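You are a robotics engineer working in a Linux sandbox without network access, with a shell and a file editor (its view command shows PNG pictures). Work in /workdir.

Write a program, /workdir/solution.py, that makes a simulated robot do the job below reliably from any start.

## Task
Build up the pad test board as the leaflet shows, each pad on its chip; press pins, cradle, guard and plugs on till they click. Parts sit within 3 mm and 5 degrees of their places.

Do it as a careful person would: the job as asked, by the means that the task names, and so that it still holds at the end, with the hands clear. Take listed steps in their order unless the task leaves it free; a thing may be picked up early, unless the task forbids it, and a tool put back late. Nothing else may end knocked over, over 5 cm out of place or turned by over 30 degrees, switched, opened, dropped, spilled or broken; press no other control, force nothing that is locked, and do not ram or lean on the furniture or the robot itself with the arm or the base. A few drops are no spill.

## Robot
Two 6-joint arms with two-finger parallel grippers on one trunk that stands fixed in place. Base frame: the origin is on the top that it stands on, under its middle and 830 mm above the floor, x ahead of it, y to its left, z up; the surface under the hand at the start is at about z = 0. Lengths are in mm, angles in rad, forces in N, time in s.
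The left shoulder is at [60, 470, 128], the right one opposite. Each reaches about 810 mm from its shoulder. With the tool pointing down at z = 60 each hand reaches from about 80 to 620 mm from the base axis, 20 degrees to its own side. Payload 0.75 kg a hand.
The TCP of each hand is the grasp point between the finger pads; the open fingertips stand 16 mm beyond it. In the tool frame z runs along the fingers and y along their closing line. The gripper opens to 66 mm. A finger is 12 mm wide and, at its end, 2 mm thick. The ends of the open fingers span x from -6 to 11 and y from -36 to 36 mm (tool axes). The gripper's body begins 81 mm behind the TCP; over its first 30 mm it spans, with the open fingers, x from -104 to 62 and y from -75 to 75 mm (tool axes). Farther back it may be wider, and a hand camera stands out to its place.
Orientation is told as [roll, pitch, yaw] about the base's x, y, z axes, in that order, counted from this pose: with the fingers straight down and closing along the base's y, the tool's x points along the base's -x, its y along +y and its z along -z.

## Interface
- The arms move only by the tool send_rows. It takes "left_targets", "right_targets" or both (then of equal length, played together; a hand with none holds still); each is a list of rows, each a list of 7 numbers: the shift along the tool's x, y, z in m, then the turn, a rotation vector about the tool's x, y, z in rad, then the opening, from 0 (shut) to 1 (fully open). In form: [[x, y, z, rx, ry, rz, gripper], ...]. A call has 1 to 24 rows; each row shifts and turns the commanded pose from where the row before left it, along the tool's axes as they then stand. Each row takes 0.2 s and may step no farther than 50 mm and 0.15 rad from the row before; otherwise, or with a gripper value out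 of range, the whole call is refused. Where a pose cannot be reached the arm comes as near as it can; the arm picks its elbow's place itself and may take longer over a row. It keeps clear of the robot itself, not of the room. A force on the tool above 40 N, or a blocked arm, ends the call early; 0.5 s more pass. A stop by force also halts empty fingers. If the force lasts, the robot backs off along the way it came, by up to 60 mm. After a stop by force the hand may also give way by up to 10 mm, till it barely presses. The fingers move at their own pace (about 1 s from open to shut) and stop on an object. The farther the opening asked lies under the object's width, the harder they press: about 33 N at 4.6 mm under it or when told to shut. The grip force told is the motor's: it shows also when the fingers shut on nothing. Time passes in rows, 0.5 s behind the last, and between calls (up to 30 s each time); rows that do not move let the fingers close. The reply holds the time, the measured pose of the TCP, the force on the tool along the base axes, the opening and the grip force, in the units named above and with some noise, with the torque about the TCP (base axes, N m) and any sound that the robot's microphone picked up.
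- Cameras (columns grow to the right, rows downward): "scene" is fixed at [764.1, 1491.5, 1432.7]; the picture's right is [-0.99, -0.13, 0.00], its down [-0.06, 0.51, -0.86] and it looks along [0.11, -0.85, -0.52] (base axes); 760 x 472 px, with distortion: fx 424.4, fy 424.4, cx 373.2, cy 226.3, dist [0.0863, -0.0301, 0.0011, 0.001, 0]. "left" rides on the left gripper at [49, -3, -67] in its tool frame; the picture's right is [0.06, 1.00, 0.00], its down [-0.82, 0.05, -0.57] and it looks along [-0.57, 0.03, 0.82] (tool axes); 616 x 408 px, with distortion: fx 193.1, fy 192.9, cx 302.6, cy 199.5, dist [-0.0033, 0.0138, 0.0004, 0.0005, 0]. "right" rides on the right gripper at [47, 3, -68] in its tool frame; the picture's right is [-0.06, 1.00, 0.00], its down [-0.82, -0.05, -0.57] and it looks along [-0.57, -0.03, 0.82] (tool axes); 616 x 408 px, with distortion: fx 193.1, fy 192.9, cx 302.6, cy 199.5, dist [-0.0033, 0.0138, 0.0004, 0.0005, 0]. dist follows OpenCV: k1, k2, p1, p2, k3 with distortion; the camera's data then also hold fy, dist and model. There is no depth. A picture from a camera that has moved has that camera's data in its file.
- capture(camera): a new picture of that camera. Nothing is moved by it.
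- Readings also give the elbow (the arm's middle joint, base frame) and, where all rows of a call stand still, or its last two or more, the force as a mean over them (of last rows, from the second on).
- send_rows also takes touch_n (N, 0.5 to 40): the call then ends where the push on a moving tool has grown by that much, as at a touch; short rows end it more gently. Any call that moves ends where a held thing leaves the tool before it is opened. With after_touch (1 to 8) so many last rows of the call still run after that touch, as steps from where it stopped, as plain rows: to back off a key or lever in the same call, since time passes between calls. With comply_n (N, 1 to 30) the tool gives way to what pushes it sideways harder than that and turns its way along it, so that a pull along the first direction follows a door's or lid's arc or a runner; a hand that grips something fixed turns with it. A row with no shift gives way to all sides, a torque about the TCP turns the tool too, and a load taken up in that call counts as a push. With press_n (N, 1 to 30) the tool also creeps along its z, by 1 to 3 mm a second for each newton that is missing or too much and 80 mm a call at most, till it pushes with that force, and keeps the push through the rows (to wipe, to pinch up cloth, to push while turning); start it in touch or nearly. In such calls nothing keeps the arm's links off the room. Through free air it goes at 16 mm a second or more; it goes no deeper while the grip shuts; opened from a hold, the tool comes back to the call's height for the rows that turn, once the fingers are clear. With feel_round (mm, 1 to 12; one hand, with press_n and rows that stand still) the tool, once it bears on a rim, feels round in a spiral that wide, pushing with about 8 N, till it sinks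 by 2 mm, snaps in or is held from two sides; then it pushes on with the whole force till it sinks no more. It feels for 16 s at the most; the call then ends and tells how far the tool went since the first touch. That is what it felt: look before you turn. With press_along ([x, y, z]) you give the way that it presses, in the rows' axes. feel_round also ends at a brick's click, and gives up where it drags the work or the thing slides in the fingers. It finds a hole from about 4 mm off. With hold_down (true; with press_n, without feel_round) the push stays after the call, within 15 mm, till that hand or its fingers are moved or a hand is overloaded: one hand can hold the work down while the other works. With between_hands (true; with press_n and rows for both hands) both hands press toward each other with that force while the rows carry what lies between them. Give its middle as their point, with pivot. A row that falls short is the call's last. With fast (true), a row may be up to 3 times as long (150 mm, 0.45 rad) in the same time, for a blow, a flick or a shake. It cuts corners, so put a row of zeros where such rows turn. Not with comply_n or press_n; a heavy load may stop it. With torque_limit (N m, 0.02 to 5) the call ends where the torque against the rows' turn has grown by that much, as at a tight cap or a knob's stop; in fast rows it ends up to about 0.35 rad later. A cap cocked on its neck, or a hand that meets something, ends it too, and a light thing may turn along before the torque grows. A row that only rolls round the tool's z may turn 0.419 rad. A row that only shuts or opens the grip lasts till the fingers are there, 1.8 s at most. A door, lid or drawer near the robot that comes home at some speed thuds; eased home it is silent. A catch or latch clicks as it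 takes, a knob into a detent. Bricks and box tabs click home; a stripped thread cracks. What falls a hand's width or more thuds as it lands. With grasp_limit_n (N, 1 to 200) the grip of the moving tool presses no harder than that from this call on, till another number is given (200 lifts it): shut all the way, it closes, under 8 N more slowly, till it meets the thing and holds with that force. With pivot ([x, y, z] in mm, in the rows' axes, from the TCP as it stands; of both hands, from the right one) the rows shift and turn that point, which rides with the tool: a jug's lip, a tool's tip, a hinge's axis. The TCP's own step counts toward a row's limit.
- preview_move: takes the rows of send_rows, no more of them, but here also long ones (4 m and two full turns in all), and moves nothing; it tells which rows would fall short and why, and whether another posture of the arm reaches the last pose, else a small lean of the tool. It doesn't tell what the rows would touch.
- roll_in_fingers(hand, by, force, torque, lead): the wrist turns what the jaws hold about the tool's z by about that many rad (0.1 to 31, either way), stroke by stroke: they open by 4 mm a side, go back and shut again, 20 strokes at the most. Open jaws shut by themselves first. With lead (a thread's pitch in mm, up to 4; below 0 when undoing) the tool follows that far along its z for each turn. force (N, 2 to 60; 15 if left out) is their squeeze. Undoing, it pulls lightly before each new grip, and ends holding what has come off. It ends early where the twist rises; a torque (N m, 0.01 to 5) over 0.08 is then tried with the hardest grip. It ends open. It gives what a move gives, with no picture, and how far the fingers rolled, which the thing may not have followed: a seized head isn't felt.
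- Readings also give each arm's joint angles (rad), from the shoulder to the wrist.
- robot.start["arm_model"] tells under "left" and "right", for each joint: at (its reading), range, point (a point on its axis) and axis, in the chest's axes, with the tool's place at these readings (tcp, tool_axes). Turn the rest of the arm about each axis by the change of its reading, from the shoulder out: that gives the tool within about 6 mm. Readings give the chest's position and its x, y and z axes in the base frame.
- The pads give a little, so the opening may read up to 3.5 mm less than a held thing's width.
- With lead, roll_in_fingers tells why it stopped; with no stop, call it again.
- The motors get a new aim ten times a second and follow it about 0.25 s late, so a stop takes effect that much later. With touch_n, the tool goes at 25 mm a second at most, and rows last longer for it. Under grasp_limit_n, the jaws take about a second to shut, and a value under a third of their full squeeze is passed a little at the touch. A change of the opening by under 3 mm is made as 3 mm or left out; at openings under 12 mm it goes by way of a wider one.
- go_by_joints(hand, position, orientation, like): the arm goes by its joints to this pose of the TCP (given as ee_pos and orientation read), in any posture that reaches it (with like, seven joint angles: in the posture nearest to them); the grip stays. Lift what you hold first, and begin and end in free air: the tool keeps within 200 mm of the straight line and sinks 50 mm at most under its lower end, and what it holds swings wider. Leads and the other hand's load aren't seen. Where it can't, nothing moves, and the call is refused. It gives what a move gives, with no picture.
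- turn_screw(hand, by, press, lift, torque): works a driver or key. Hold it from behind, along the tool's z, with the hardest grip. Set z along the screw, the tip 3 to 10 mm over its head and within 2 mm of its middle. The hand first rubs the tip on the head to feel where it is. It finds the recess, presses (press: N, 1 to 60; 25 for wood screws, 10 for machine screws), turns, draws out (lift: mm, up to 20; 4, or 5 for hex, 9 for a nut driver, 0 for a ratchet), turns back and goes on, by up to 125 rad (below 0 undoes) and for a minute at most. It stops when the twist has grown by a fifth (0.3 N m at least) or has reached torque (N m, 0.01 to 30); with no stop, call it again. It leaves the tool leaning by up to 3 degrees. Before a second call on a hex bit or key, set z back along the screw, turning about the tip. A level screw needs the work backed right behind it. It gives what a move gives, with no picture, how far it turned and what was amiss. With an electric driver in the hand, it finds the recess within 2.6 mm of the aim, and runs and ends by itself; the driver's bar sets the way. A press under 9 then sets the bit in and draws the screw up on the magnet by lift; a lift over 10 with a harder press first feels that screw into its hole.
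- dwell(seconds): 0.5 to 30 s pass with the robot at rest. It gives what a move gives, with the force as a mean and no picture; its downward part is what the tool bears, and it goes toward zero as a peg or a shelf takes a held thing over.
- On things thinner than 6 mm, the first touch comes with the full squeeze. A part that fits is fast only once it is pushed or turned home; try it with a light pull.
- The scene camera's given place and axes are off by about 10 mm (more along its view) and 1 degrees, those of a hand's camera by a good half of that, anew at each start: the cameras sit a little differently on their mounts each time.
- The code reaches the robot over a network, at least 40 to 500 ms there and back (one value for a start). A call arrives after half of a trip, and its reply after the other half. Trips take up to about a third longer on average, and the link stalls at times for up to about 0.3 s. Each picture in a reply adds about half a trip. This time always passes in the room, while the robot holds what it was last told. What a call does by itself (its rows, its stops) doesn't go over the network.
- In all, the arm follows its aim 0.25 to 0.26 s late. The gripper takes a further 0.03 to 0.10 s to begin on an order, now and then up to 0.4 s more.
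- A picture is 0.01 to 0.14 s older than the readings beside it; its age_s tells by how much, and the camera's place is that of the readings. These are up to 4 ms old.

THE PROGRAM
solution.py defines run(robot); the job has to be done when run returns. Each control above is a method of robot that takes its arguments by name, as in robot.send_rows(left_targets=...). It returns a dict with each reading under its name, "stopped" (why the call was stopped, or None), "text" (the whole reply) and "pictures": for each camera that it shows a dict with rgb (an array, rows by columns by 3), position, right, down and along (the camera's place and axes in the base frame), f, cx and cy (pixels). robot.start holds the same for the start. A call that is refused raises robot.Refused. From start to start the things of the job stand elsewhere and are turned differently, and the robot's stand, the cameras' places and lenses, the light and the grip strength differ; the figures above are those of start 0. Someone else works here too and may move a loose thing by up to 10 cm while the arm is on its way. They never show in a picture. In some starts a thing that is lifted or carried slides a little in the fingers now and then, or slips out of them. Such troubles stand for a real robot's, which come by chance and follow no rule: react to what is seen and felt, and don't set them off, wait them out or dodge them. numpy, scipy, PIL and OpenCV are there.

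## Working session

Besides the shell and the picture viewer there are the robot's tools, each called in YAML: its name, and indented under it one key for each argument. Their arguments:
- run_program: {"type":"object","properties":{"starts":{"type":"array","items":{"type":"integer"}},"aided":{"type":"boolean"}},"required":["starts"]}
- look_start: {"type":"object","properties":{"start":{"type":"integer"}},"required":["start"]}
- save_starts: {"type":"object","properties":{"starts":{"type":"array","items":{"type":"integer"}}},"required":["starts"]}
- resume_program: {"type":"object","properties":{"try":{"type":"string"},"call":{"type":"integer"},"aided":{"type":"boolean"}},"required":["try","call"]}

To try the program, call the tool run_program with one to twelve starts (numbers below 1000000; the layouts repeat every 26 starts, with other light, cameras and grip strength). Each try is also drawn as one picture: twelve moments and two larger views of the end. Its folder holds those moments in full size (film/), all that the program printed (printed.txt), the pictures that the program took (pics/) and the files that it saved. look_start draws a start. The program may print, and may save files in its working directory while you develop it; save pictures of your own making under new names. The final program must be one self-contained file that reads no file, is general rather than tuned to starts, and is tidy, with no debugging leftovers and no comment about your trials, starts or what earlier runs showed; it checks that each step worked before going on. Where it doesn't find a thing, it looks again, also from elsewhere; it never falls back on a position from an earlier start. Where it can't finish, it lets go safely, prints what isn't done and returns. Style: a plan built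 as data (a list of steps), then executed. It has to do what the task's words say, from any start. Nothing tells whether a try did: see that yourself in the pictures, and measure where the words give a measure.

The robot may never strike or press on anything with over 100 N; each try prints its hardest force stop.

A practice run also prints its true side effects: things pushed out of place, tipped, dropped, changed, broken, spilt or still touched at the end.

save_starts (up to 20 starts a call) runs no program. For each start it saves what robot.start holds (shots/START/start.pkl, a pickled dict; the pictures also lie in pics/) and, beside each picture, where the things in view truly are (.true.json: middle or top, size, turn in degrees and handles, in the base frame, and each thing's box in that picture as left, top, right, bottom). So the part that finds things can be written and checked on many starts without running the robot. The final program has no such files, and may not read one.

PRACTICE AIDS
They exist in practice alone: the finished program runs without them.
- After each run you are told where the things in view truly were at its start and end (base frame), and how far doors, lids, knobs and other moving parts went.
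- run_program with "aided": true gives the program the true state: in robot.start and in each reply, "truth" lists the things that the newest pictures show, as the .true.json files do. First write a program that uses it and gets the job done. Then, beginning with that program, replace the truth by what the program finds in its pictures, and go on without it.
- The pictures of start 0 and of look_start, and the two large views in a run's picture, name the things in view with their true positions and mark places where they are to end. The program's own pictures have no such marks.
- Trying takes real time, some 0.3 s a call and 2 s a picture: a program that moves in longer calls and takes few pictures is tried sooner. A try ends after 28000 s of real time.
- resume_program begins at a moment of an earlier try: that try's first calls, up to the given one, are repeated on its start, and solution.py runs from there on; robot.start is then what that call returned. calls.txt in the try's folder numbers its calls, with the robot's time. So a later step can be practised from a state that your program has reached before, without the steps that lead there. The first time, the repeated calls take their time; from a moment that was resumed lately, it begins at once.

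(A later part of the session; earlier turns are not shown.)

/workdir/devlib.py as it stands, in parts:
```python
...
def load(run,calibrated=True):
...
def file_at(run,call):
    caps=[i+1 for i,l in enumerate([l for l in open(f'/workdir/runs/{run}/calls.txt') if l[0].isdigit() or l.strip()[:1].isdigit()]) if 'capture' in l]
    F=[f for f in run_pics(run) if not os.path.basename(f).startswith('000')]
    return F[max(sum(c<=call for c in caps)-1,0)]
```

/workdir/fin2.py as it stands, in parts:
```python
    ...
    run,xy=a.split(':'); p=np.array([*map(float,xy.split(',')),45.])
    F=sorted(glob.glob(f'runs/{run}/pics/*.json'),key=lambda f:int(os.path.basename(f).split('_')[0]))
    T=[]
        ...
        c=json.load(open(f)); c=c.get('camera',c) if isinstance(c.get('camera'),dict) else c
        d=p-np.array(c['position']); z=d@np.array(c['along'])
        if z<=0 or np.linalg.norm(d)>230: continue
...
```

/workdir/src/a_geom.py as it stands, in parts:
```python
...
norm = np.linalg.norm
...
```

run_program:
  starts: [2776,2779,2781,2785,2790,2806,2826,2850]

```text
start 2776: the program ran to its end; ended at 1955 s after 1167 calls; force stops 0; side effects: none; picture: runs/072_start2776/film.png
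truly, at the start (base frame, mm): pad test board middle [431.0, 111.0, 22.0], turned 130.0 degrees; gap pad middle [295.0, -133.0, 19.0], turned 55.0 degrees; gap pad middle [332.0, -80.0, 18.0], turned 55.0 degrees; gap pad middle [258.0, -186.0, 20.0], turned 55.0 degrees; heat sink middle [232.0, -89.0, 23.0], turned 55.0 degrees; cooling fan middle [787.0, 299.0, 18.0], turned -26.0 degrees; cooling fan middle [642.0, 334.0, 18.0], turned 45.0 degrees; push pin middle [310.0, -12.0, 14.0], turned 37.0 degrees; push pin middle [313.0, -190.0, 12.0], turned 6.0 degrees; push pin middle [292.0, -215.0, 13.0], turned -34.0 degrees; fan cradle middle [698.0, 244.0, 20.0], turned 123.0 degrees; fan guard middle [689.0, 388.0, 16.0], turned -34.0 degrees; sensor plug middle [437.0, 222.0, 7.0], turned -165.0 degrees; sensor plug middle [646.0, 102.0, 6.0], turned -93.0 degrees; sensor plug middle [503.0, 178.0, 6.0], turned -162.0 degrees; test board leaflet middle [269.0, 325.0, 133.0], turned 46.0 degrees
truly, at the end (base frame, mm): pad test board middle [431.0, 111.0, 22.0], turned 130.0 degrees; gap pad middle [445.0, 76.0, 29.0], turned 40.0 degrees; heat sink middle [433.0, 88.0, 54.0], turned 130.0 degrees; cooling fan middle [787.0, 299.0, 18.0], turned -26.0 degrees; cooling fan middle [642.0, 334.0, 18.0], turned 45.0 degrees; push pin middle [308.0, -10.0, 14.0], turned 110.0 degrees; push pin middle [313.0, -190.0, 12.0], turned 27.0 degrees; push pin middle [293.0, -214.0, 13.0], turned -1.0 degrees; fan cradle middle [698.0, 244.0, 20.0], turned 123.0 degrees; fan guard middle [689.0, 388.0, 16.0], turned -34.0 degrees; sensor plug middle [437.0, 222.0, 7.0], turned -165.0 degrees; sensor plug middle [646.0, 102.0, 6.0], turned -93.0 degrees; sensor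 plug middle [503.0, 178.0, 6.0], turned -162.0 degrees; test board leaflet middle [266.0, 328.0, 133.0], turned 45.0 degrees
set the heat sink on the pads: the heat sink isn't between the fingers
set the heat sink on the pads: the heat sink doesn't sit right
set the heat sink on the pads: the heat sink doesn't sit right
set the heat sink on the pads: the heat sink doesn't sit right
set the heat sink on the pads: the heat sink doesn't sit right
set the heat sink on the pads: the heat sink doesn't sit right
set the heat sink on the pads: the heat sink doesn't sit right
set the heat sink on the pads: the heat sink doesn't sit right
set the heat sink on the pads: the heat sink doesn't sit right
set the heat sink on the pads: the heat sink doesn't sit right
set the heat sink on the pads: the heat sink doesn't sit right
set the heat sink on the pads: the heat sink doesn't sit right
not done: set the heat sink on the pads; press the first pin in; press the second pin in; press the third pin in; press the fourth pin in; press the cradle on; lay the first fan in; lay the second fan in; press the guard on; press the red plug in; press the white plug in; press the orange plug in; make sure that nothing has come loose

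start 2779: the program ran to its end; ended at 2971 s after 1577 calls; force stops 0; side effects: none; picture: runs/072_start2779/film.png
truly, at the start (base frame, mm): pad test board middle [453.0, 85.0, 22.0], turned 45.0 degrees; gap pad middle [311.0, -148.0, 19.0], turned 39.0 degrees; gap pad middle [361.0, -107.0, 18.0], turned 39.0 degrees; gap pad middle [260.0, -189.0, 20.0], turned 39.0 degrees; heat sink middle [263.0, -88.0, 23.0], turned 39.0 degrees; cooling fan middle [523.0, 227.0, 18.0], turned 93.0 degrees; cooling fan middle [646.0, 432.0, 18.0], turned -126.0 degrees; push pin middle [234.0, 49.0, 6.0], turned -29.0 degrees; push pin middle [123.0, -164.0, 6.0], turned 173.0 degrees; push pin middle [296.0, 35.0, 14.0], turned -90.0 degrees; fan cradle middle [606.0, 210.0, 20.0], turned 43.0 degrees; fan guard middle [704.0, 300.0, 16.0], turned 43.0 degrees; sensor plug middle [602.0, 346.0, 14.0], turned -14.0 degrees; sensor plug middle [745.0, 209.0, 7.0], turned -109.0 degrees; sensor plug middle [486.0, 284.0, 14.0], turned -89.0 degrees; heat sink board middle [270.0, -97.0, 13.0], turned 39.0 degrees
truly, at the end (base frame, mm): pad test board middle [452.0, 84.0, 22.0], turned 45.0 degrees; heat sink middle [444.0, 93.0, 47.0], turned -135.0 degrees; cooling fan middle [428.0, 78.0, 75.0], turned 135.0 degrees; cooling fan middle [459.0, 109.0, 75.0], turned -46.0 degrees; push pin middle [384.0, 59.0, 43.0], turned -143.0 degrees; push pin middle [410.0, 33.0, 43.0], turned -55.0 degrees; push pin middle [503.0, 126.0, 43.0], turned -97.0 degrees; push pin middle [478.0, 152.0, 44.0], turned 30.0 degrees; fan cradle middle [444.0, 93.0, 61.0], turned 45.0 degrees; fan guard middle [444.0, 93.0, 80.0], turned -136.0 degrees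; sensor plug middle [451.0, 28.0, 38.0], turned -116.0 degrees; sensor plug middle [480.0, 57.0, 38.0], turned -158.0 degrees; sensor plug middle [508.0, 85.0, 38.0], turned -104.0 degrees; test board leaflet middle [198.0, 251.0, 133.0], turned 37.0 degrees; fan board middle [617.0, 294.0, 13.0], turned 43.0 degrees
truly, parts that move: seventh island drawer slides from 0 (shut) to 360 (open) mm: 0 at the start, 0 to 0 on the way, 0 at the end
press the third pin in: the pin can't be held over its place
The board is built up.

start 2781: the program ran to its end; ended at 3082 s after 1750 calls; force stops 0; side effects: none; picture: runs/072_start2781/film.png
truly, at the start (base frame, mm): pad test board middle [388.0, 15.0, 22.0], turned -131.0 degrees; gap pad middle [237.0, -194.0, 19.0], turned 45.0 degrees; gap pad middle [283.0, -148.0, 18.0], turned 45.0 degrees; gap pad middle [191.0, -240.0, 20.0], turned 45.0 degrees; heat sink middle [182.0, -140.0, 23.0], turned 45.0 degrees; cooling fan middle [448.0, 168.0, 18.0], turned -91.0 degrees; cooling fan middle [537.0, 230.0, 18.0], turned 180.0 degrees; push pin middle [274.0, -59.0, 10.0], turned 57.0 degrees; push pin middle [315.0, -176.0, 14.0], turned -43.0 degrees; push pin middle [308.0, -127.0, 14.0], turned 173.0 degrees; push pin middle [171.0, -268.0, 14.0], turned -2.0 degrees; fan cradle middle [553.0, 131.0, 20.0], turned 49.0 degrees; fan guard middle [666.0, 254.0, 16.0], turned -129.0 degrees; sensor plug middle [655.0, 105.0, 6.0], turned -93.0 degrees; sensor plug middle [619.0, 381.0, 6.0], turned -86.0 degrees; sensor plug middle [653.0, 164.0, 14.0], turned -132.0 degrees
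truly, at the end (base frame, mm): pad test board middle [387.0, 14.0, 22.0], turned -131.0 degrees; heat sink middle [396.0, 6.0, 47.0], turned 49.0 degrees; cooling fan middle [382.0, -10.0, 75.0], turned -131.0 degrees; cooling fan middle [410.0, 22.0, 75.0], turned 139.0 degrees; push pin middle [426.0, 67.0, 43.0], turned 38.0 degrees; push pin middle [453.0, 44.0, 44.0], turned 55.0 degrees; push pin middle [366.0, -56.0, 43.0], turned -44.0 degrees; push pin middle [339.0, -32.0, 43.0], turned 135.0 degrees; fan cradle middle [396.0, 6.0, 61.0], turned 49.0 degrees; fan guard middle [396.0, 6.0, 80.0], turned 49.0 degrees; sensor plug middle [331.0, 9.0, 38.0], turned -164.0 degrees; test board leaflet middle [195.0, 242.0, 133.0], turned 32.0 degrees; table sign middle [622.0, 580.0, 55.0], turned -41.0 degrees
truly, parts that move: seventh island drawer slides from 0 (shut) to 360 (open) mm: 0 at the start, 0 to 0 on the way, 0 at the end; sixth island drawer slides from 0 (shut) to 360 (open) mm: 0 at the start, 0 to 0 on the way, 0 at the end
lay the yellow pad on its chip: the yellow pad doesn't sit right
lay the second fan in: the fan is held awkwardly
The board is built up.

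start 2785: the program ran to its end; ended at 3084 s after 1817 calls; force stops 1, the hardest at 40 N; side effects: none; picture: runs/072_start2785/film.png
truly, at the start (base frame, mm): pad test board middle [358.0, 33.0, 22.0], turned 45.0 degrees; gap pad middle [237.0, -198.0, 19.0], turned 49.0 degrees; gap pad middle [279.0, -149.0, 18.0], turned 49.0 degrees; gap pad middle [194.0, -247.0, 20.0], turned 49.0 degrees; heat sink middle [205.0, -120.0, 23.0], turned -121.0 degrees; cooling fan middle [523.0, 190.0, 18.0], turned 44.0 degrees; cooling fan middle [566.0, 228.0, 18.0], turned 127.0 degrees; push pin middle [286.0, -219.0, 9.0], turned 11.0 degrees; push pin middle [319.0, -130.0, 14.0], turned 45.0 degrees; push pin middle [153.0, -271.0, 14.0], turned -24.0 degrees; fan cradle middle [608.0, 121.0, 20.0], turned 61.0 degrees; fan guard middle [707.0, 248.0, 15.0], turned -101.0 degrees; sensor plug middle [680.0, 345.0, 6.0], turned 162.0 degrees; sensor plug middle [625.0, 352.0, 6.0], turned -4.0 degrees; sensor plug middle [432.0, 135.0, 6.0], turned 37.0 degrees; test board leaflet middle [223.0, 286.0, 133.0], turned 52.0 degrees
truly, at the end (base frame, mm): pad test board middle [429.0, -26.0, 22.0], turned 47.0 degrees; heat sink middle [420.0, -17.0, 47.0], turned -133.0 degrees; cooling fan middle [435.0, -1.0, 75.0], turned 47.0 degrees; cooling fan middle [405.0, -33.0, 75.0], turned 137.0 degrees; push pin middle [362.0, -54.0, 44.0], turned 125.0 degrees; push pin middle [452.0, 43.0, 43.0], turned -140.0 degrees; push pin middle [389.0, -78.0, 44.0], turned -158.0 degrees; push pin middle [478.0, 19.0, 43.0], turned -124.0 degrees; fan cradle middle [420.0, -17.0, 61.0], turned 47.0 degrees; fan guard middle [420.0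, -17.0, 80.0], turned -133.0 degrees; sensor plug middle [430.0, -82.0, 38.0], turned -33.0 degrees; sensor plug middle [458.0, -52.0, 38.0], turned 6.0 degrees; sensor plug middle [485.0, -23.0, 38.0], turned -29.0 degrees; test board leaflet middle [221.0, 296.0, 133.0], turned 51.0 degrees; table sign middle [622.0, 580.0, 55.0], turned -41.0 degrees
truly, parts that move: seventh island drawer slides from 0 (shut) to 360 (open) mm: 0 at the start, 0 to 0 on the way, 0 at the end
lay the blue pad on its chip: the board isn't where it was
press the cradle on: the cradle doesn't show clearly
The board is built up.

start 2790: the program ran to its end; ended at 2547 s after 1458 calls; force stops 0; side effects: none; picture: runs/072_start2790/film.png
truly, at the start (base frame, mm): pad test board middle [461.0, -136.0, 22.0], turned 111.0 degrees; gap pad middle [701.0, -272.0, 19.0], turned 133.0 degrees; gap pad middle [657.0, -225.0, 18.0], turned 133.0 degrees; gap pad middle [746.0, -320.0, 20.0], turned 133.0 degrees; heat sink middle [645.0, -325.0, 23.0], turned 133.0 degrees; cooling fan middle [307.0, -3.0, 18.0], turned -171.0 degrees; cooling fan middle [232.0, 76.0, 18.0], turned 135.0 degrees; push pin middle [587.0, -340.0, 14.0], turned -28.0 degrees; push pin middle [521.0, -291.0, 14.0], turned 160.0 degrees; push pin middle [638.0, -473.0, 9.0], turned 172.0 degrees; fan cradle middle [129.0, 87.0, 18.0], turned 130.0 degrees; fan guard middle [335.0, 113.0, 16.0], turned 16.0 degrees; sensor plug middle [361.0, 49.0, 14.0], turned -47.0 degrees; sensor plug middle [274.0, 198.0, 14.0], turned -69.0 degrees; sensor plug middle [128.0, 145.0, 6.0], turned 43.0 degrees; test board leaflet middle [239.0, -320.0, 133.0], turned 152.0 degrees
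truly, at the end (base frame, mm): pad test board middle [459.0, -137.0, 22.0], turned 110.0 degrees; heat sink middle [447.0, -142.0, 47.0], turned 110.0 degrees; cooling fan middle [455.0, -162.0, 75.0], turned 110.0 degrees; cooling fan middle [440.0, -121.0, 75.0], turned -160.0 degrees; push pin middle [408.0, -86.0, 43.0], turned -16.0 degrees; push pin middle [487.0, -197.0, 44.0], turned -46.0 degrees; push pin middle [442.0, -73.0, 45.0], turned 131.0 degrees; push pin middle [453.0, -210.0, 43.0], turned -45.0 degrees; fan cradle middle [447.0, -142.0, 61.0], turned 110.0 degrees; fan guard middle [447.0, -142.0, 80.0], turned 110.0 degrees; sensor plug middle [509.0, -162.0, 38.0], turned -68.0 degrees; sensor plug middle [495.0, -124.0, 38.0], turned -57.0 degrees; sensor plug middle [482.0, -87.0, 38.0], turned -107.0 degrees; test board leaflet middle [239.0, -319.0, 133.0], turned 153.0 degrees
truly, parts that move: seventh island drawer slides from 0 (shut) to 360 (open) mm: 0 at the start, 0 to 0 on the way, 0 at the end; sixth island drawer slides from 0 (shut) to 360 (open) mm: 0 at the start, 0 to 0 on the way, 0 at the end
The board is built up.

start 2806: the program ran to its end; ended at 2505 s after 1546 calls; force stops 0; side effects: none; picture: runs/072_start2806/film.png
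truly, at the start (base frame, mm): pad test board middle [413.0, 87.0, 22.0], turned -29.0 degrees; gap pad middle [314.0, -131.0, 19.0], turned 46.0 degrees; gap pad middle [359.0, -84.0, 18.0], turned 46.0 degrees; gap pad middle [268.0, -178.0, 20.0], turned 46.0 degrees; heat sink middle [150.0, -127.0, 23.0], turned -18.0 degrees; cooling fan middle [642.0, 198.0, 18.0], turned 92.0 degrees; cooling fan middle [644.0, 331.0, 18.0], turned 43.0 degrees; push pin middle [300.0, -202.0, 14.0], turned -124.0 degrees; push pin middle [262.0, -226.0, 14.0], turned 18.0 degrees; push pin middle [316.0, -80.0, 14.0], turned -42.0 degrees; push pin middle [342.0, -6.0, 14.0], turned 47.0 degrees; fan cradle middle [731.0, 257.0, 20.0], turned 140.0 degrees; fan guard middle [698.0, 388.0, 16.0], turned 149.0 degrees; sensor plug middle [483.0, 177.0, 6.0], turned -61.0 degrees; sensor plug middle [499.0, 199.0, 16.0], turned -108.0 degrees; sensor plug middle [566.0, 313.0, 14.0], turned -100.0 degrees
truly, at the end (base frame, mm): pad test board middle [412.0, 88.0, 22.0], turned -29.0 degrees; heat sink middle [417.0, 98.0, 47.0], turned -29.0 degrees; cooling fan middle [436.0, 87.0, 75.0], turned 61.0 degrees; cooling fan middle [398.0, 108.0, 75.0], turned 61.0 degrees; push pin middle [484.0, 81.0, 44.0], turned -132.0 degrees; push pin middle [466.0, 50.0, 43.0], turned -58.0 degrees; push pin middle [351.0, 115.0, 43.0], turned -146.0 degrees; push pin middle [369.0, 146.0, 43.0], turned -103.0 degrees; fan cradle middle [417.0, 98.0, 61.0], turned 151.0 degrees; fan guard middle [417.0, 98.0, 80.0], turned 151.0 degrees; sensor plug middle [358.0, 73.0, 38.0], turned -87.0 degrees; sensor plug middle [393.0, 54.0, 38.0], turned 10.0 degrees; sensor plug middle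 [428.0, 34.0, 38.0], turned -142.0 degrees; test board leaflet middle [179.0, 233.0, 133.0], turned 51.0 degrees
press the red plug in: the fingers catch on something beside the red plug
The board is built up.

start 2826: the program ran to its end; ended at 2935 s after 1491 calls; force stops 0; side effects: none; picture: runs/072_start2826/film.png
truly, at the start (base frame, mm): pad test board middle [327.0, 76.0, 22.0], turned 136.0 degrees; gap pad middle [240.0, -119.0, 19.0], turned 48.0 degrees; gap pad middle [284.0, -71.0, 18.0], turned 48.0 degrees; gap pad middle [196.0, -168.0, 20.0], turned 48.0 degrees; heat sink middle [183.0, -68.0, 23.0], turned 48.0 degrees; cooling fan middle [511.0, 227.0, 18.0], turned -40.0 degrees; cooling fan middle [538.0, 316.0, 18.0], turned -178.0 degrees; push pin middle [88.0, -99.0, 14.0], turned -63.0 degrees; push pin middle [224.0, 54.0, 11.0], turned 97.0 degrees; push pin middle [138.0, -181.0, 13.0], turned -102.0 degrees; push pin middle [255.0, -174.0, 12.0], turned -19.0 degrees; fan cradle middle [567.0, 153.0, 20.0], turned -144.0 degrees; fan guard middle [665.0, 324.0, 16.0], turned 58.0 degrees; sensor plug middle [514.0, 441.0, 6.0], turned 105.0 degrees; sensor plug middle [567.0, 387.0, 14.0], turned -171.0 degrees; sensor plug middle [534.0, 415.0, 14.0], turned 18.0 degrees
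truly, at the end (base frame, mm): pad test board middle [326.0, 78.0, 22.0], turned 136.0 degrees; gap pad middle [343.0, 44.0, 29.0], turned 46.0 degrees; gap pad middle [318.0, 67.0, 30.0], turned 46.0 degrees; gap pad middle [292.0, 94.0, 28.0], turned 46.0 degrees; heat sink middle [328.0, 92.0, 48.0], turned -44.0 degrees; cooling fan middle [435.0, 256.0, 18.0], turned -40.0 degrees; cooling fan middle [538.0, 316.0, 18.0], turned -178.0 degrees; push pin middle [88.0, -99.0, 14.0], turned -63.0 degrees; push pin middle [589.0, 1343.0, 6.0], turned -157.0 degrees; push pin middle [138.0, -181.0, 13.0], turned -102.0 degrees; push pin middle [255.0, -174.0, 12.0], turned -19.0 degrees; fan cradle middle [567.0, 153.0, 20.0], turned -144.0 degrees; fan guard middle [665.0, 324.0, 16.0], turned 58.0 degrees; sensor plug middle [514.0, 441.0, 6.0], turned 105.0 degrees; sensor plug middle [567.0, 387.0, 14.0], turned -171.0 degrees; sensor plug middle [534.0, 415.0, 14.0], turned 18.0 degrees
press the first pin in: the board isn't where it was
press the first pin in: the board isn't to be seen
press the first pin in: the board isn't to be seen
press the first pin in: the board isn't to be seen
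press the first pin in: the board isn't to be seen
press the first pin in: the board isn't to be seen
press the first pin in: the board isn't to be seen
press the first pin in: the board isn't to be seen
press the first pin in: the board isn't to be seen
press the first pin in: the board isn't to be seen
press the first pin in: the board isn't to be seen
press the first pin in: the board isn't to be seen
lay down what is held: the board isn't to be seen
lay down what is held: the board isn't to be seen
lay down what is held: the board isn't to be seen
lay down what is held: the board isn't to be seen
lay down what is held: the board isn't to be seen
lay down what is held: the board isn't to be seen
lay down what is held: the board isn't to be seen
lay down what is held: the board isn't to be seen
lay down what is held: the board isn't to be seen
lay down what is held: the board isn't to be seen
lay down what is held: the board isn't to be seen
lay down what is held: the board isn't to be seen
not done: press the first pin in; press the second pin in; press the third pin in; press the fourth pin in; press the cradle on; lay the first fan in; lay the second fan in; press the guard on; press the red plug in; press the white plug in; press the orange plug in; make sure that nothing has come loose; lay down what is held

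start 2850: the program ran to its end; ended at 2558 s after 1622 calls; force stops 0; side effects: none; picture: runs/072_start2850/film.png
truly, at the start (base frame, mm): pad test board middle [339.0, -42.0, 22.0], turned 135.0 degrees; gap pad middle [548.0, -186.0, 19.0], turned 152.0 degrees; gap pad middle [491.0, -155.0, 18.0], turned 152.0 degrees; gap pad middle [605.0, -216.0, 20.0], turned 152.0 degrees; heat sink middle [512.0, -253.0, 23.0], turned 152.0 degrees; cooling fan middle [121.0, 93.0, 18.0], turned -99.0 degrees; cooling fan middle [161.0, 2.0, 18.0], turned -58.0 degrees; push pin middle [633.0, -259.0, 14.0], turned -9.0 degrees; push pin middle [543.0, -356.0, 32.0], turned -30.0 degrees; push pin middle [390.0, -270.0, 14.0], turned 156.0 degrees; push pin middle [463.0, -109.0, 14.0], turned -110.0 degrees; fan cradle middle [234.0, 155.0, 20.0], turned -133.0 degrees; fan guard middle [131.0, 261.0, 16.0], turned -156.0 degrees; sensor plug middle [289.0, 61.0, 6.0], turned -52.0 degrees; sensor plug middle [56.0, 206.0, 14.0], turned -11.0 degrees; sensor plug middle [194.0, 208.0, 14.0], turned -129.0 degrees
truly, at the end (base frame, mm): pad test board middle [341.0, -42.0, 22.0], turned 135.0 degrees; heat sink middle [332.0, -50.0, 47.0], turned -45.0 degrees; cooling fan middle [317.0, -35.0, 75.0], turned -44.0 degrees; cooling fan middle [348.0, -65.0, 75.0], turned -134.0 degrees; push pin middle [273.0, -16.0, 43.0], turned 116.0 degrees; push pin middle [392.0, -84.0, 44.0], turned -26.0 degrees; push pin middle [366.0, -110.0, 44.0], turned -49.0 degrees; push pin middle [299.0, 9.0, 44.0], turned 173.0 degrees; fan cradle middle [332.0, -50.0, 61.0], turned -45.0 degrees; fan guard middle [332.0, -50.0, 80.0], turned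 135.0 degrees; sensor plug middle [397.0, -43.0, 38.0], turned 135.0 degrees; sensor plug middle [368.0, -14.0, 38.0], turned 59.0 degrees; sensor plug middle [340.0, 14.0, 38.0], turned 22.0 degrees; test board leaflet middle [168.0, -279.0, 133.0], turned 135.0 degrees; heat sink board middle [515.0, -242.0, 13.0], turned 152.0 degrees
lay the yellow pad on its chip: the yellow pad doesn't sit right
press the fourth pin in: the fingers catch on something beside the pin
The board is built up.
```

```bash
cd /workdir; sed -n 73,420p src/o_mount.py
```

```text
            return thing, move
        if move.cost > planned.cost + 2 * DETOUR:
            move = choose_move(scene, thing, seat)
    raise Setback(f"the {thing.kind.name} doesn't show clearly")


def come_down(scene, thing, arm, q, opening):
    """Set the fingers down at a posture beside a part; gives the tool's pose there."""
    target = arm.link.forward(q)
    arm.grip(opening)
    arm.line(shift(z=min(thing.kind.size[2], 30) / 2 + 20) @ target, 10)
    arm.settle(target, FINGERTIP, across=0.8, tries=14)
    arm.relax()
    left = arm.error(target, FINGERTIP)[2]
    note("at", left, apply(inverse(target) @ arm.tool, FINGERTIP) - FINGERTIP, np.arccos(-target[2, 2]) / DEG, opening, arm.force)  #D
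    if left > 5.5 + scene.wariness(apply(target, FINGERTIP)):
        back_off(scene, arm, q)
        raise Setback(f"the fingers catch on something beside the {thing.kind.name}")
    return target


def back_off(scene, arm, q):
    """Rise from a grasp that has failed, and prefer other ways from now on."""
    arm.failures.append(q)
    scene.snags.append(apply(arm.link.forward(q), FINGERTIP))
    arm.line(shift(z=40) @ arm.tool, 10)


def nudge(scene, thing, push):
    """Push a part along with shut fingers."""
    arm = push.arm
    start = come_down(scene, thing, arm, push.pick, 0)
    for target in between(start, shift(*push.way) @ start, 6):
        if not arm.creep(target, FINGERTIP, 8, 0.6, 0) or norm(arm.error(target, FINGERTIP)) > 14:
            break
    note("nudged", arm.error(shift(*push.way) @ start, FINGERTIP), arm.force)  #D
    arm.line(shift(*-4 * unit(push.way[:2]), 40) @ arm.tool, 8)
    thing.pose = push.goal


def take(scene, thing, move, seat):
    arm, kind = move.arm, thing.kind
    grasp = come_down(scene, thing, arm, move.pick, move.opening)
    arm.grip(0, grasp_limit_n=kind.squeeze)
    note("shut", arm.opening)  #D
    least, most = kind.width - 4, kind.width + 1.1
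    if move.goal is not seat:
        least, most = 1.5 if kind.round else least, most + 2
    if not least < arm.opening < most:
        arm.grip(max(move.opening, arm.opening + 4))
        scene.misses.append(apply(thing.pose, kind.head))
        back_off(scene, arm, move.pick)
        lose(scene, thing, "isn't between the fingers")
    scene.things.remove(thing)
    scene.handled[kind] = inverse(scene.board.pose) @ seat
    arm.load = Thing(kind, shift(*(inverse(arm.tool) @ grasp)[:3, 3] * (1, 0, 1)) @ inverse(move.hold))
    arm.load.seat, arm.load.girth = arm.load.pose, arm.opening
    arm.line(shift(z=20) @ grasp, 5)
    if not arm.has_load:
        back_off(scene, arm, move.pick)
    check_load(scene, arm)


def check_load(scene, arm):
    """Make sure that the hand still has its part."""
    load = arm.load
    if not arm.has_load:
        arm.load, scene.last_seen = None, apply(arm.tool, FINGERTIP)
        raise Setback(f"the {load.kind.name} slipped out of the fingers")


def see_load(scene, arm, shots):
    """See how the part lies in the fingers: as it was grasped, unless it has clearly slid."""
    check_load(scene, arm)
    load, kind, views = arm.load, arm.load.kind, [shot.seen_in(shot.tool) for shot in shots]
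    near, far = ((spread((2.5, 0.12, 1.5), (0.2, 4, 0.01)), spread((3, 0.12, 4), (0.2, 8, 0.01))) if kind.round else
                 (spread((0.8, 0.3, 0.8), (0.6, 0.4, 0.7)), spread((2.5, 0.3, 5), (1, 3, 1))))
    fit = best_fit(views, kind, [load.seat], near, scene.rng, 2, 6)
    guesses = [load.pose] + [load.seat @ shift(z=-drop) for drop in range(-5 * kind.round, min(kind.size), 5)]
    slid = best_fit(views, kind, guesses, far, scene.rng, 2, 20, max(fit.score, 0.6))
    note("held", fit.score, slid.score, fit.count, to_twist(inverse(load.seat) @ fit.pose) / spread(1, 1), to_twist(inverse(load.seat) @ slid.pose) / spread(1, 1))  #D
    fit = slid if slid.score > fit.score + (0.15 if kind.size[2] > 10 else 0.3) else fit
    keep(views, load.kind, fit.pose, load.seat)  #D
    load.shows = fit.score > (0.4 if kind.round else 0.3)
    if load.shows:
        load.pose = weigh_depth(arm, fit.pose)
        note("  taken", "SLID" * (fit is slid), to_twist(inverse(load.seat) @ load.pose) / spread(1, 1))  #D


def weigh_depth(arm, seen):
    """The camera tells poorly how far off a small part is: weigh that against the grasp, which counts the less
    the more the two disagree."""
    kind, back = arm.load.kind, inverse(seen)
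    point = np.zeros(3) if kind.round else kind.head
    line, slide = unit(apply(back, arm.lens[:3, 3]) - point), point - apply(back @ arm.load.seat, point)
    doubt = np.diag(np.square((0.8, 0.3, 1.5) if kind.round else (0.7, 0.3, 3)))
    blur = 0.02 * np.eye(3) + np.outer(line, line) * np.square(min(800 / kind.width ** 2, 1.4))
    doubt *= max(slide @ np.linalg.solve(doubt + blur, slide) / 4, 1) ** kind.round
    return seen @ shift(*doubt @ np.linalg.solve(doubt + blur, slide) - slide)


def leaving(scene, arm, where, slack, near=None):
    """The best way for the hand to leave its part at a pose, or at one that is as good."""
    load, arm.load = arm.load, None
    best = hold_costs(scene, arm, load.kind, where, [inverse(load.pose)], load.girth + 6, (), slack, near)
    arm.load = load
    return best.costs[0], arm.link.forward(best.postures[0]) @ load.pose


def placing(scene, arm, where, near=None):
    cost, where = leaving(scene, arm, where, 4, near)
    if np.isinf(cost):
        arm.failures += [] if near is None else [near]
        raise Setback(f"the {arm.load.kind.name} is held awkwardly")
    return where


def release(scene, arm, where):
    """Let go of the part, which now lies at this pose, and draw the hand up and back."""
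    thing = Thing(arm.load.kind, where)
    arm.relax()
    arm.grip(arm.opening + 7, grasp_limit_n=200)
    arm.load = None
    scene.things.append(thing)
    arm.line(shift(z=22) @ arm.tool, 5)
    return thing


def set_down(scene, arm, spot):
    """Lay down what the hand holds at a free spot."""
    spot = placing(scene, arm, spot)
    target = spot @ inverse(arm.load.pose)
    go(scene, arm, arm.link.solve(shift(z=15) @ target)[0])
    check_load(scene, arm)
    arm.settle(shift(z=4) @ target, FINGERTIP, across=2, tries=3)
    arm.lower(target, FINGERTIP, 9, -1)
    check_load(scene, arm)
    release(scene, arm, spot)


def put_by(scene, arm):
    """Lay down what the hand holds at the best free spot, if need be just as it hangs."""
    kind = arm.load.kind
    hanging = pose(DOWNWARD) @ arm.load.pose
    lowest = min(apply(hanging, kind.skin)[:, 2].min(), -FINGERTIP[2])
    hanging = shift(*-apply(hanging, kind.middle)[:2], -lowest) @ hanging
    for attitude in (kind.rests[0], hanging):
        spots = [spot @ inverse(kind.rests[0]) @ attitude for spot in free_spots(scene, arm.load)[:80]]
        costs = [leaving(scene, arm, spot, 2)[0] + norm(spot[:3, 3] - scene.board.centre) / 200 for spot in spots]
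        if np.isfinite(costs).any():
            return set_down(scene, arm, spots[np.argmin(costs)])
    raise Setback(f"there is no free spot for the {kind.name}")


# ---------------------------------------------------------------- mounting parts

# Where to try a part when it doesn't go in, in mm along and across the camera's view from where its place seems to be.
TRIALS = sorted(((1.4 * along + 0.7 * (across % 2), 1.2 * across) for along in range(-4, 5) for across in range(-2, 3)),
                key=lambda offset: np.hypot(offset[0] / 1.6, offset[1]))[:17]


def see_board(scene, arm, shots):
    """Note where the pictures put the board with all that is mounted on it; True if they show it."""
    for shot in scene.screen(shots, scene.board, *scene.mounted):
        shot.blockers += [(arm.load.kind.shape, shot.tool @ arm.load.pose)] if arm.load else []
    fit = best_fit(shots, scene.assembly, [scene.board.pose], spread(2, 0.6), scene.rng, 2, 8, 0.55)
    note("board", fit.score, fit.count, to_twist(inverse(scene.board.pose) @ fit.pose) / spread(1, 1))  #D
    if fit.score > 0.42 and fit.count > 60:
        scene.place_board(fit.pose)
    return fit.score > 0.42


def see_seat(scene, arm, part, seat, shots):
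    """The pose of a seat, given in the board's frame, by the pictures."""
    if not see_board(scene, arm, shots):
        scene.unsure = True
        raise Setback("the board isn't where it was")
    for host in scene.of(part.host):
        fit = fit_shape(shots, host.kind.shape, host.pose, spread(0.6, 0.4), (2.5, 2, 1.5))
        note("host", fit.score, fit.count, to_twist(inverse(host.pose) @ fit.pose) / spread(1, 1))  #D
        return fit.pose @ inverse(host.seat) @ seat
    return scene.board.pose @ seat


def level_axes(tool):
    """Level axes ahead of the hand's camera and along the fingers' closing line, and the upright one."""
    across = unit(tool[:3, 1] * (1, 1, 0))
    return np.c_[np.cross(across, UP), across, UP]


def seat_for(scene, part, where):
    """The part's seat in the board's frame, turned as nearly like that pose as it may be."""
    yaw = heading(inverse(scene.board.pose) @ where)
    return flat(*part.seat, yaw if part.kind.round else np.round(yaw / (np.pi / 2)) * np.pi / 2)


def hover_over(scene, arm, part):
    """Bring the held part over its seat and see how both lie; gives the pose that the part is to take."""
    def hover():
        return arm.link.solve(shift(z=part.entry + 18) @ place @ inverse(arm.load.pose))[0]

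    place = placing(scene, arm, scene.board.pose @ shift(*part.seat))
    for _ in range(3):
        go(scene, arm, at_height(arm.link, hover(), arm.link.forward(hover())[2, 3] + 20))
        shots = look_aside(scene, arm, 30 + part.kind.width / 2) or [arm.look()]
        see_load(scene, arm, shots)
        place = placing(scene, arm, place, hover())
        go(scene, arm, hover())
        shots.append(arm.look())
        see_load(scene, arm, shots)
        place = placing(scene, arm, see_seat(scene, arm, part, seat_for(scene, part, place), shots), arm.q)
        if np.abs(hover() - arm.q).max() < 0.3:
            return place
    raise Setback(f"the {part.kind.name} is held awkwardly")


def line_up(scene, arm, part, place, above, across):
    """Hold the part still, that far above its guides and within across mm of its line."""
    start, point = shift(z=part.entry + above) @ place @ inverse(arm.load.pose), arm.load.pose[:3, 3]
    arm.settle(start, point, part.kind.size[0] / 2, across, 14)
    note("over", arm.error(start, point))  #D
    check_load(scene, arm)
    if norm(arm.error(start, point)[:2]) > 2.5 or arm.error(start, point)[2] > 5:
        raise Setback(f"the {part.kind.name} can't be held over its place")


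def guide_in(scene, arm, part, place, offsets):
    """Try the part at these offsets from its place; gives where it went in, or None."""
    for offset in offsets:
        trial = shift(*level_axes(arm.tool)[:, :2] @ offset) @ place
        line_up(scene, arm, part, trial, 5, 1)
        line_up(scene, arm, part, trial, 1.3, 0.35)
        target, point = trial @ inverse(arm.load.pose), arm.load.pose[:3, 3]
        left = part.entry and arm.lower(target, point, 11, -0.5, part.kind.size[0] / 2)
        note("in", np.array(offset), left, arm.error(target, point))  #D
        if not part.entry or left < part.entry - 3.5:
            return trial
        arm.relax()
        check_load(scene, arm)
        arm.line(shift(z=part.entry + 9) @ target, 5)


def push_home(arm, part, target, point):
    """Push down firmly till the part clicks; gives the height that is left."""
    clicks = arm.clicks
    for _ in range(3):
        left = arm.lower(target, point, 37, -6, part.kind.size[0] / 2, 1.0)
        note("pushed", left, arm.clicks - clicks, arm.force, arm.error(target, point))  #D
        arm.relax()
        if arm.clicks > clicks:
            break
    return left


def put_in(scene, arm, part):
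    """Bring the held part over its seat, guide it in, push it home if it is to click, and let go."""
    clicks = arm.clicks
    for offsets in (TRIALS[:1], TRIALS[:3], TRIALS[:7], TRIALS):
        if (place := guide_in(scene, arm, part, hover_over(scene, arm, part), offsets)) is not None:
            if part.clicks and arm.clicks <= clicks:
                push_home(arm, part, place @ inverse(arm.load.pose), arm.load.pose[:3, 3])
            return release(scene, arm, place)
        if len(offsets) > 1 and not arm.load.shows:
            break
    raise Setback(f"the {part.kind.name} doesn't go in")


def press_on(scene, arm, part, thing):
    """Press a part that stands in its guides home with the fingertips; gives the height that is left."""
    kind, holds = thing.kind, presses(thing.kind.size[2])
    home = flat(*thing.pose[:2, 3], apply(scene.board.pose, part.seat)[2], heading(thing.pose))
    opening = 0 if kind.round else kind.width - 10
    picks = hold_costs(scene, arm, kind, home, [hold.pose for hold in holds], opening, [thing], 4)
    move = cheapest(arm, picks, [hold.cost for hold in holds], home)
    if np.isinf(move.cost):
        return np.inf
    target = arm.link.forward(move.pick)
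    go(scene, arm, arm.link.solve(shift(z=part.entry + 22) @ target)[0])
    arm.grip(opening)
    arm.settle(shift(z=part.entry + 2) @ target, FINGERTIP, across=0.8)
    arm.lower(target, FINGERTIP, 11, 2)
    left = push_home(arm, part, target, FINGERTIP)
    arm.line(shift(z=35) @ arm.tool, 8)
    return left


def see_mounted(scene, arm, part, thing):
    """Draw the hand back and see how the part lies; gives how far it is off its seat, sideways (mm) and in all
    as a share of what may be."""
    for step in (shift(z=25) @ arm.tool @ shift(z=-25), shift(z=25) @ arm.tool):
        q, reach = arm.link.solve(step)
        if within_reach(q, reach) and scene.room(arm, q, OPEN).min() > 3:
            arm.follow([q])
            break
    arm.grip(OPEN)
    shots, seat = [arm.look()] + look_aside(scene, arm), seat_for(scene, part, thing.pose)
    scene.unsure |= not see_board(scene, arm, shots)
    seat, raised = scene.board.pose @ seat, 1.5 if part.entry else 0.05
    sigma = spread((1.5, 1.5, raised), (raised, raised, 0.01 if thing.kind.round else 2))
    fit = best_fit(scene.screen(shots, thing), thing.kind, [seat], sigma, scene.rng, 3, 10, 0.6)
    keep(shots, thing.kind, fit.pose)  #D
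    note("mounted", fit.score, likeness(shots, thing.kind, fit.pose), fit.count, to_twist(inverse(seat) @ fit.pose) / spread(1, 1))  #D
    if fit.score * likeness(shots, thing.kind, fit.pose) < 0.3:
        return np.inf, np.inf
    thing.pose, error = fit.pose, to_twist(inverse(seat) @ fit.pose)
    return norm(error[:2]), max(norm(error[:2]) / 2.2, np.abs(error / spread(2.5, (5, 5, 3.5))).max())


def fetch(scene, part):
    """Get a part into a hand so that it can be mounted, if need be by way of another spot; gives the arm."""
    for _ in range(5):
        seat = scene.board.pose @ shift(*part.seat)
        thing, move = prepare(scene, find(scene, part.kind), seat)
        if isinstance(move, Push):
            nudge(scene, thing, move)
            continue
        take(scene, thing, move, seat)
        if move.goal is seat:
            return move.arm
        set_down(scene, move.arm, move.goal)
    raise Setback(f"the {part.kind.name} can't be brought to its place")


def refasten(scene):
    """Press home again what was heard to come loose, beginning with the parts nearest to where the hand then was."""
    fastened = [thing for thing in scene.mounted if thing.part.clicks]
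    for arm in scene.arms:
        while arm.pops:
            place = arm.pops.pop()
            for thing in sorted(fastened, key=lambda each: norm(each.centre - place))[:3]:
                if sum(each.clicks for each in scene.arms) < len(fastened):
                    make_way(scene, arm)
                    press_on(scene, arm, thing.part, thing)


def mount(scene, part):
    """Fetch a part, mount it on the board and make sure that it sits there."""
    refasten(scene)
    arm = fetch(scene, part)
    clicks = arm.clicks
    thing = put_in(scene, arm, part)
    sideways, misfit = see_mounted(scene, arm, part, thing)
    seated = misfit < 1
    if part.clicks and arm.clicks <= clicks:
        seated = sideways < 3.5 and press_on(scene, arm, part, thing) < 1 and sideways < 2
    if not seated and arm.clicks <= clicks:
        raise Setback(f"the {part.kind.name} doesn't sit right")
    scene.add_mounted(thing, part)
```

```bash
cd /workdir && cat > fin3.py <<'EOF'
# close hand pictures of the board: fin3.py run x,y first last step
import sys,glob,json,os,numpy as np,cv2
run,xy=sys.argv[1:3]; p=np.array([*map(float,xy.split(',')),45.]); a,b=map(int,sys.argv[3:5])
caps=[int(l.split()[0]) for l in open(f'runs/{run}/calls.txt') if l.split()[-1]=='capture']
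F=sorted([f for f in glob.glob(f'runs/{run}/pics/*.json') if 'true' not in f and int(os.path.basename(f).split('_')[0])>0],key=lambda f:int(os.path.basename(f).split('_')[0]))
T=[]
for call,f in zip(caps,F):
    if not a<=call<=b: continue
    c=json.load(open(f)); c=c.get('camera',c) if isinstance(c.get('camera'),dict) else c
    d=p-np.array(c['position'])
    if np.linalg.norm(d)>float(os.environ.get('D',260)): continue
    im=cv2.resize(cv2.imread(f[:-5]+'.png')[::-1,::-1],(308,204)); cv2.putText(im,f'{call} {f.split("_")[-1][:1]}',(5,18),0,.6,(0,255,255),2); T.append(im)
print(len(T)); T=T[:30]; T+=[0*T[0]]*(-len(T)%5)
cv2.imwrite(sys.argv[5],np.vstack([np.hstack(T[k:k+5]) for k in range(0,len(T),5)]))
EOF
python fin3.py 072_start2776 431,111 470 760 v/a.png; python fin3.py 072_start2826 326,78 440 700 v/b.png
```

```text
28
22
```

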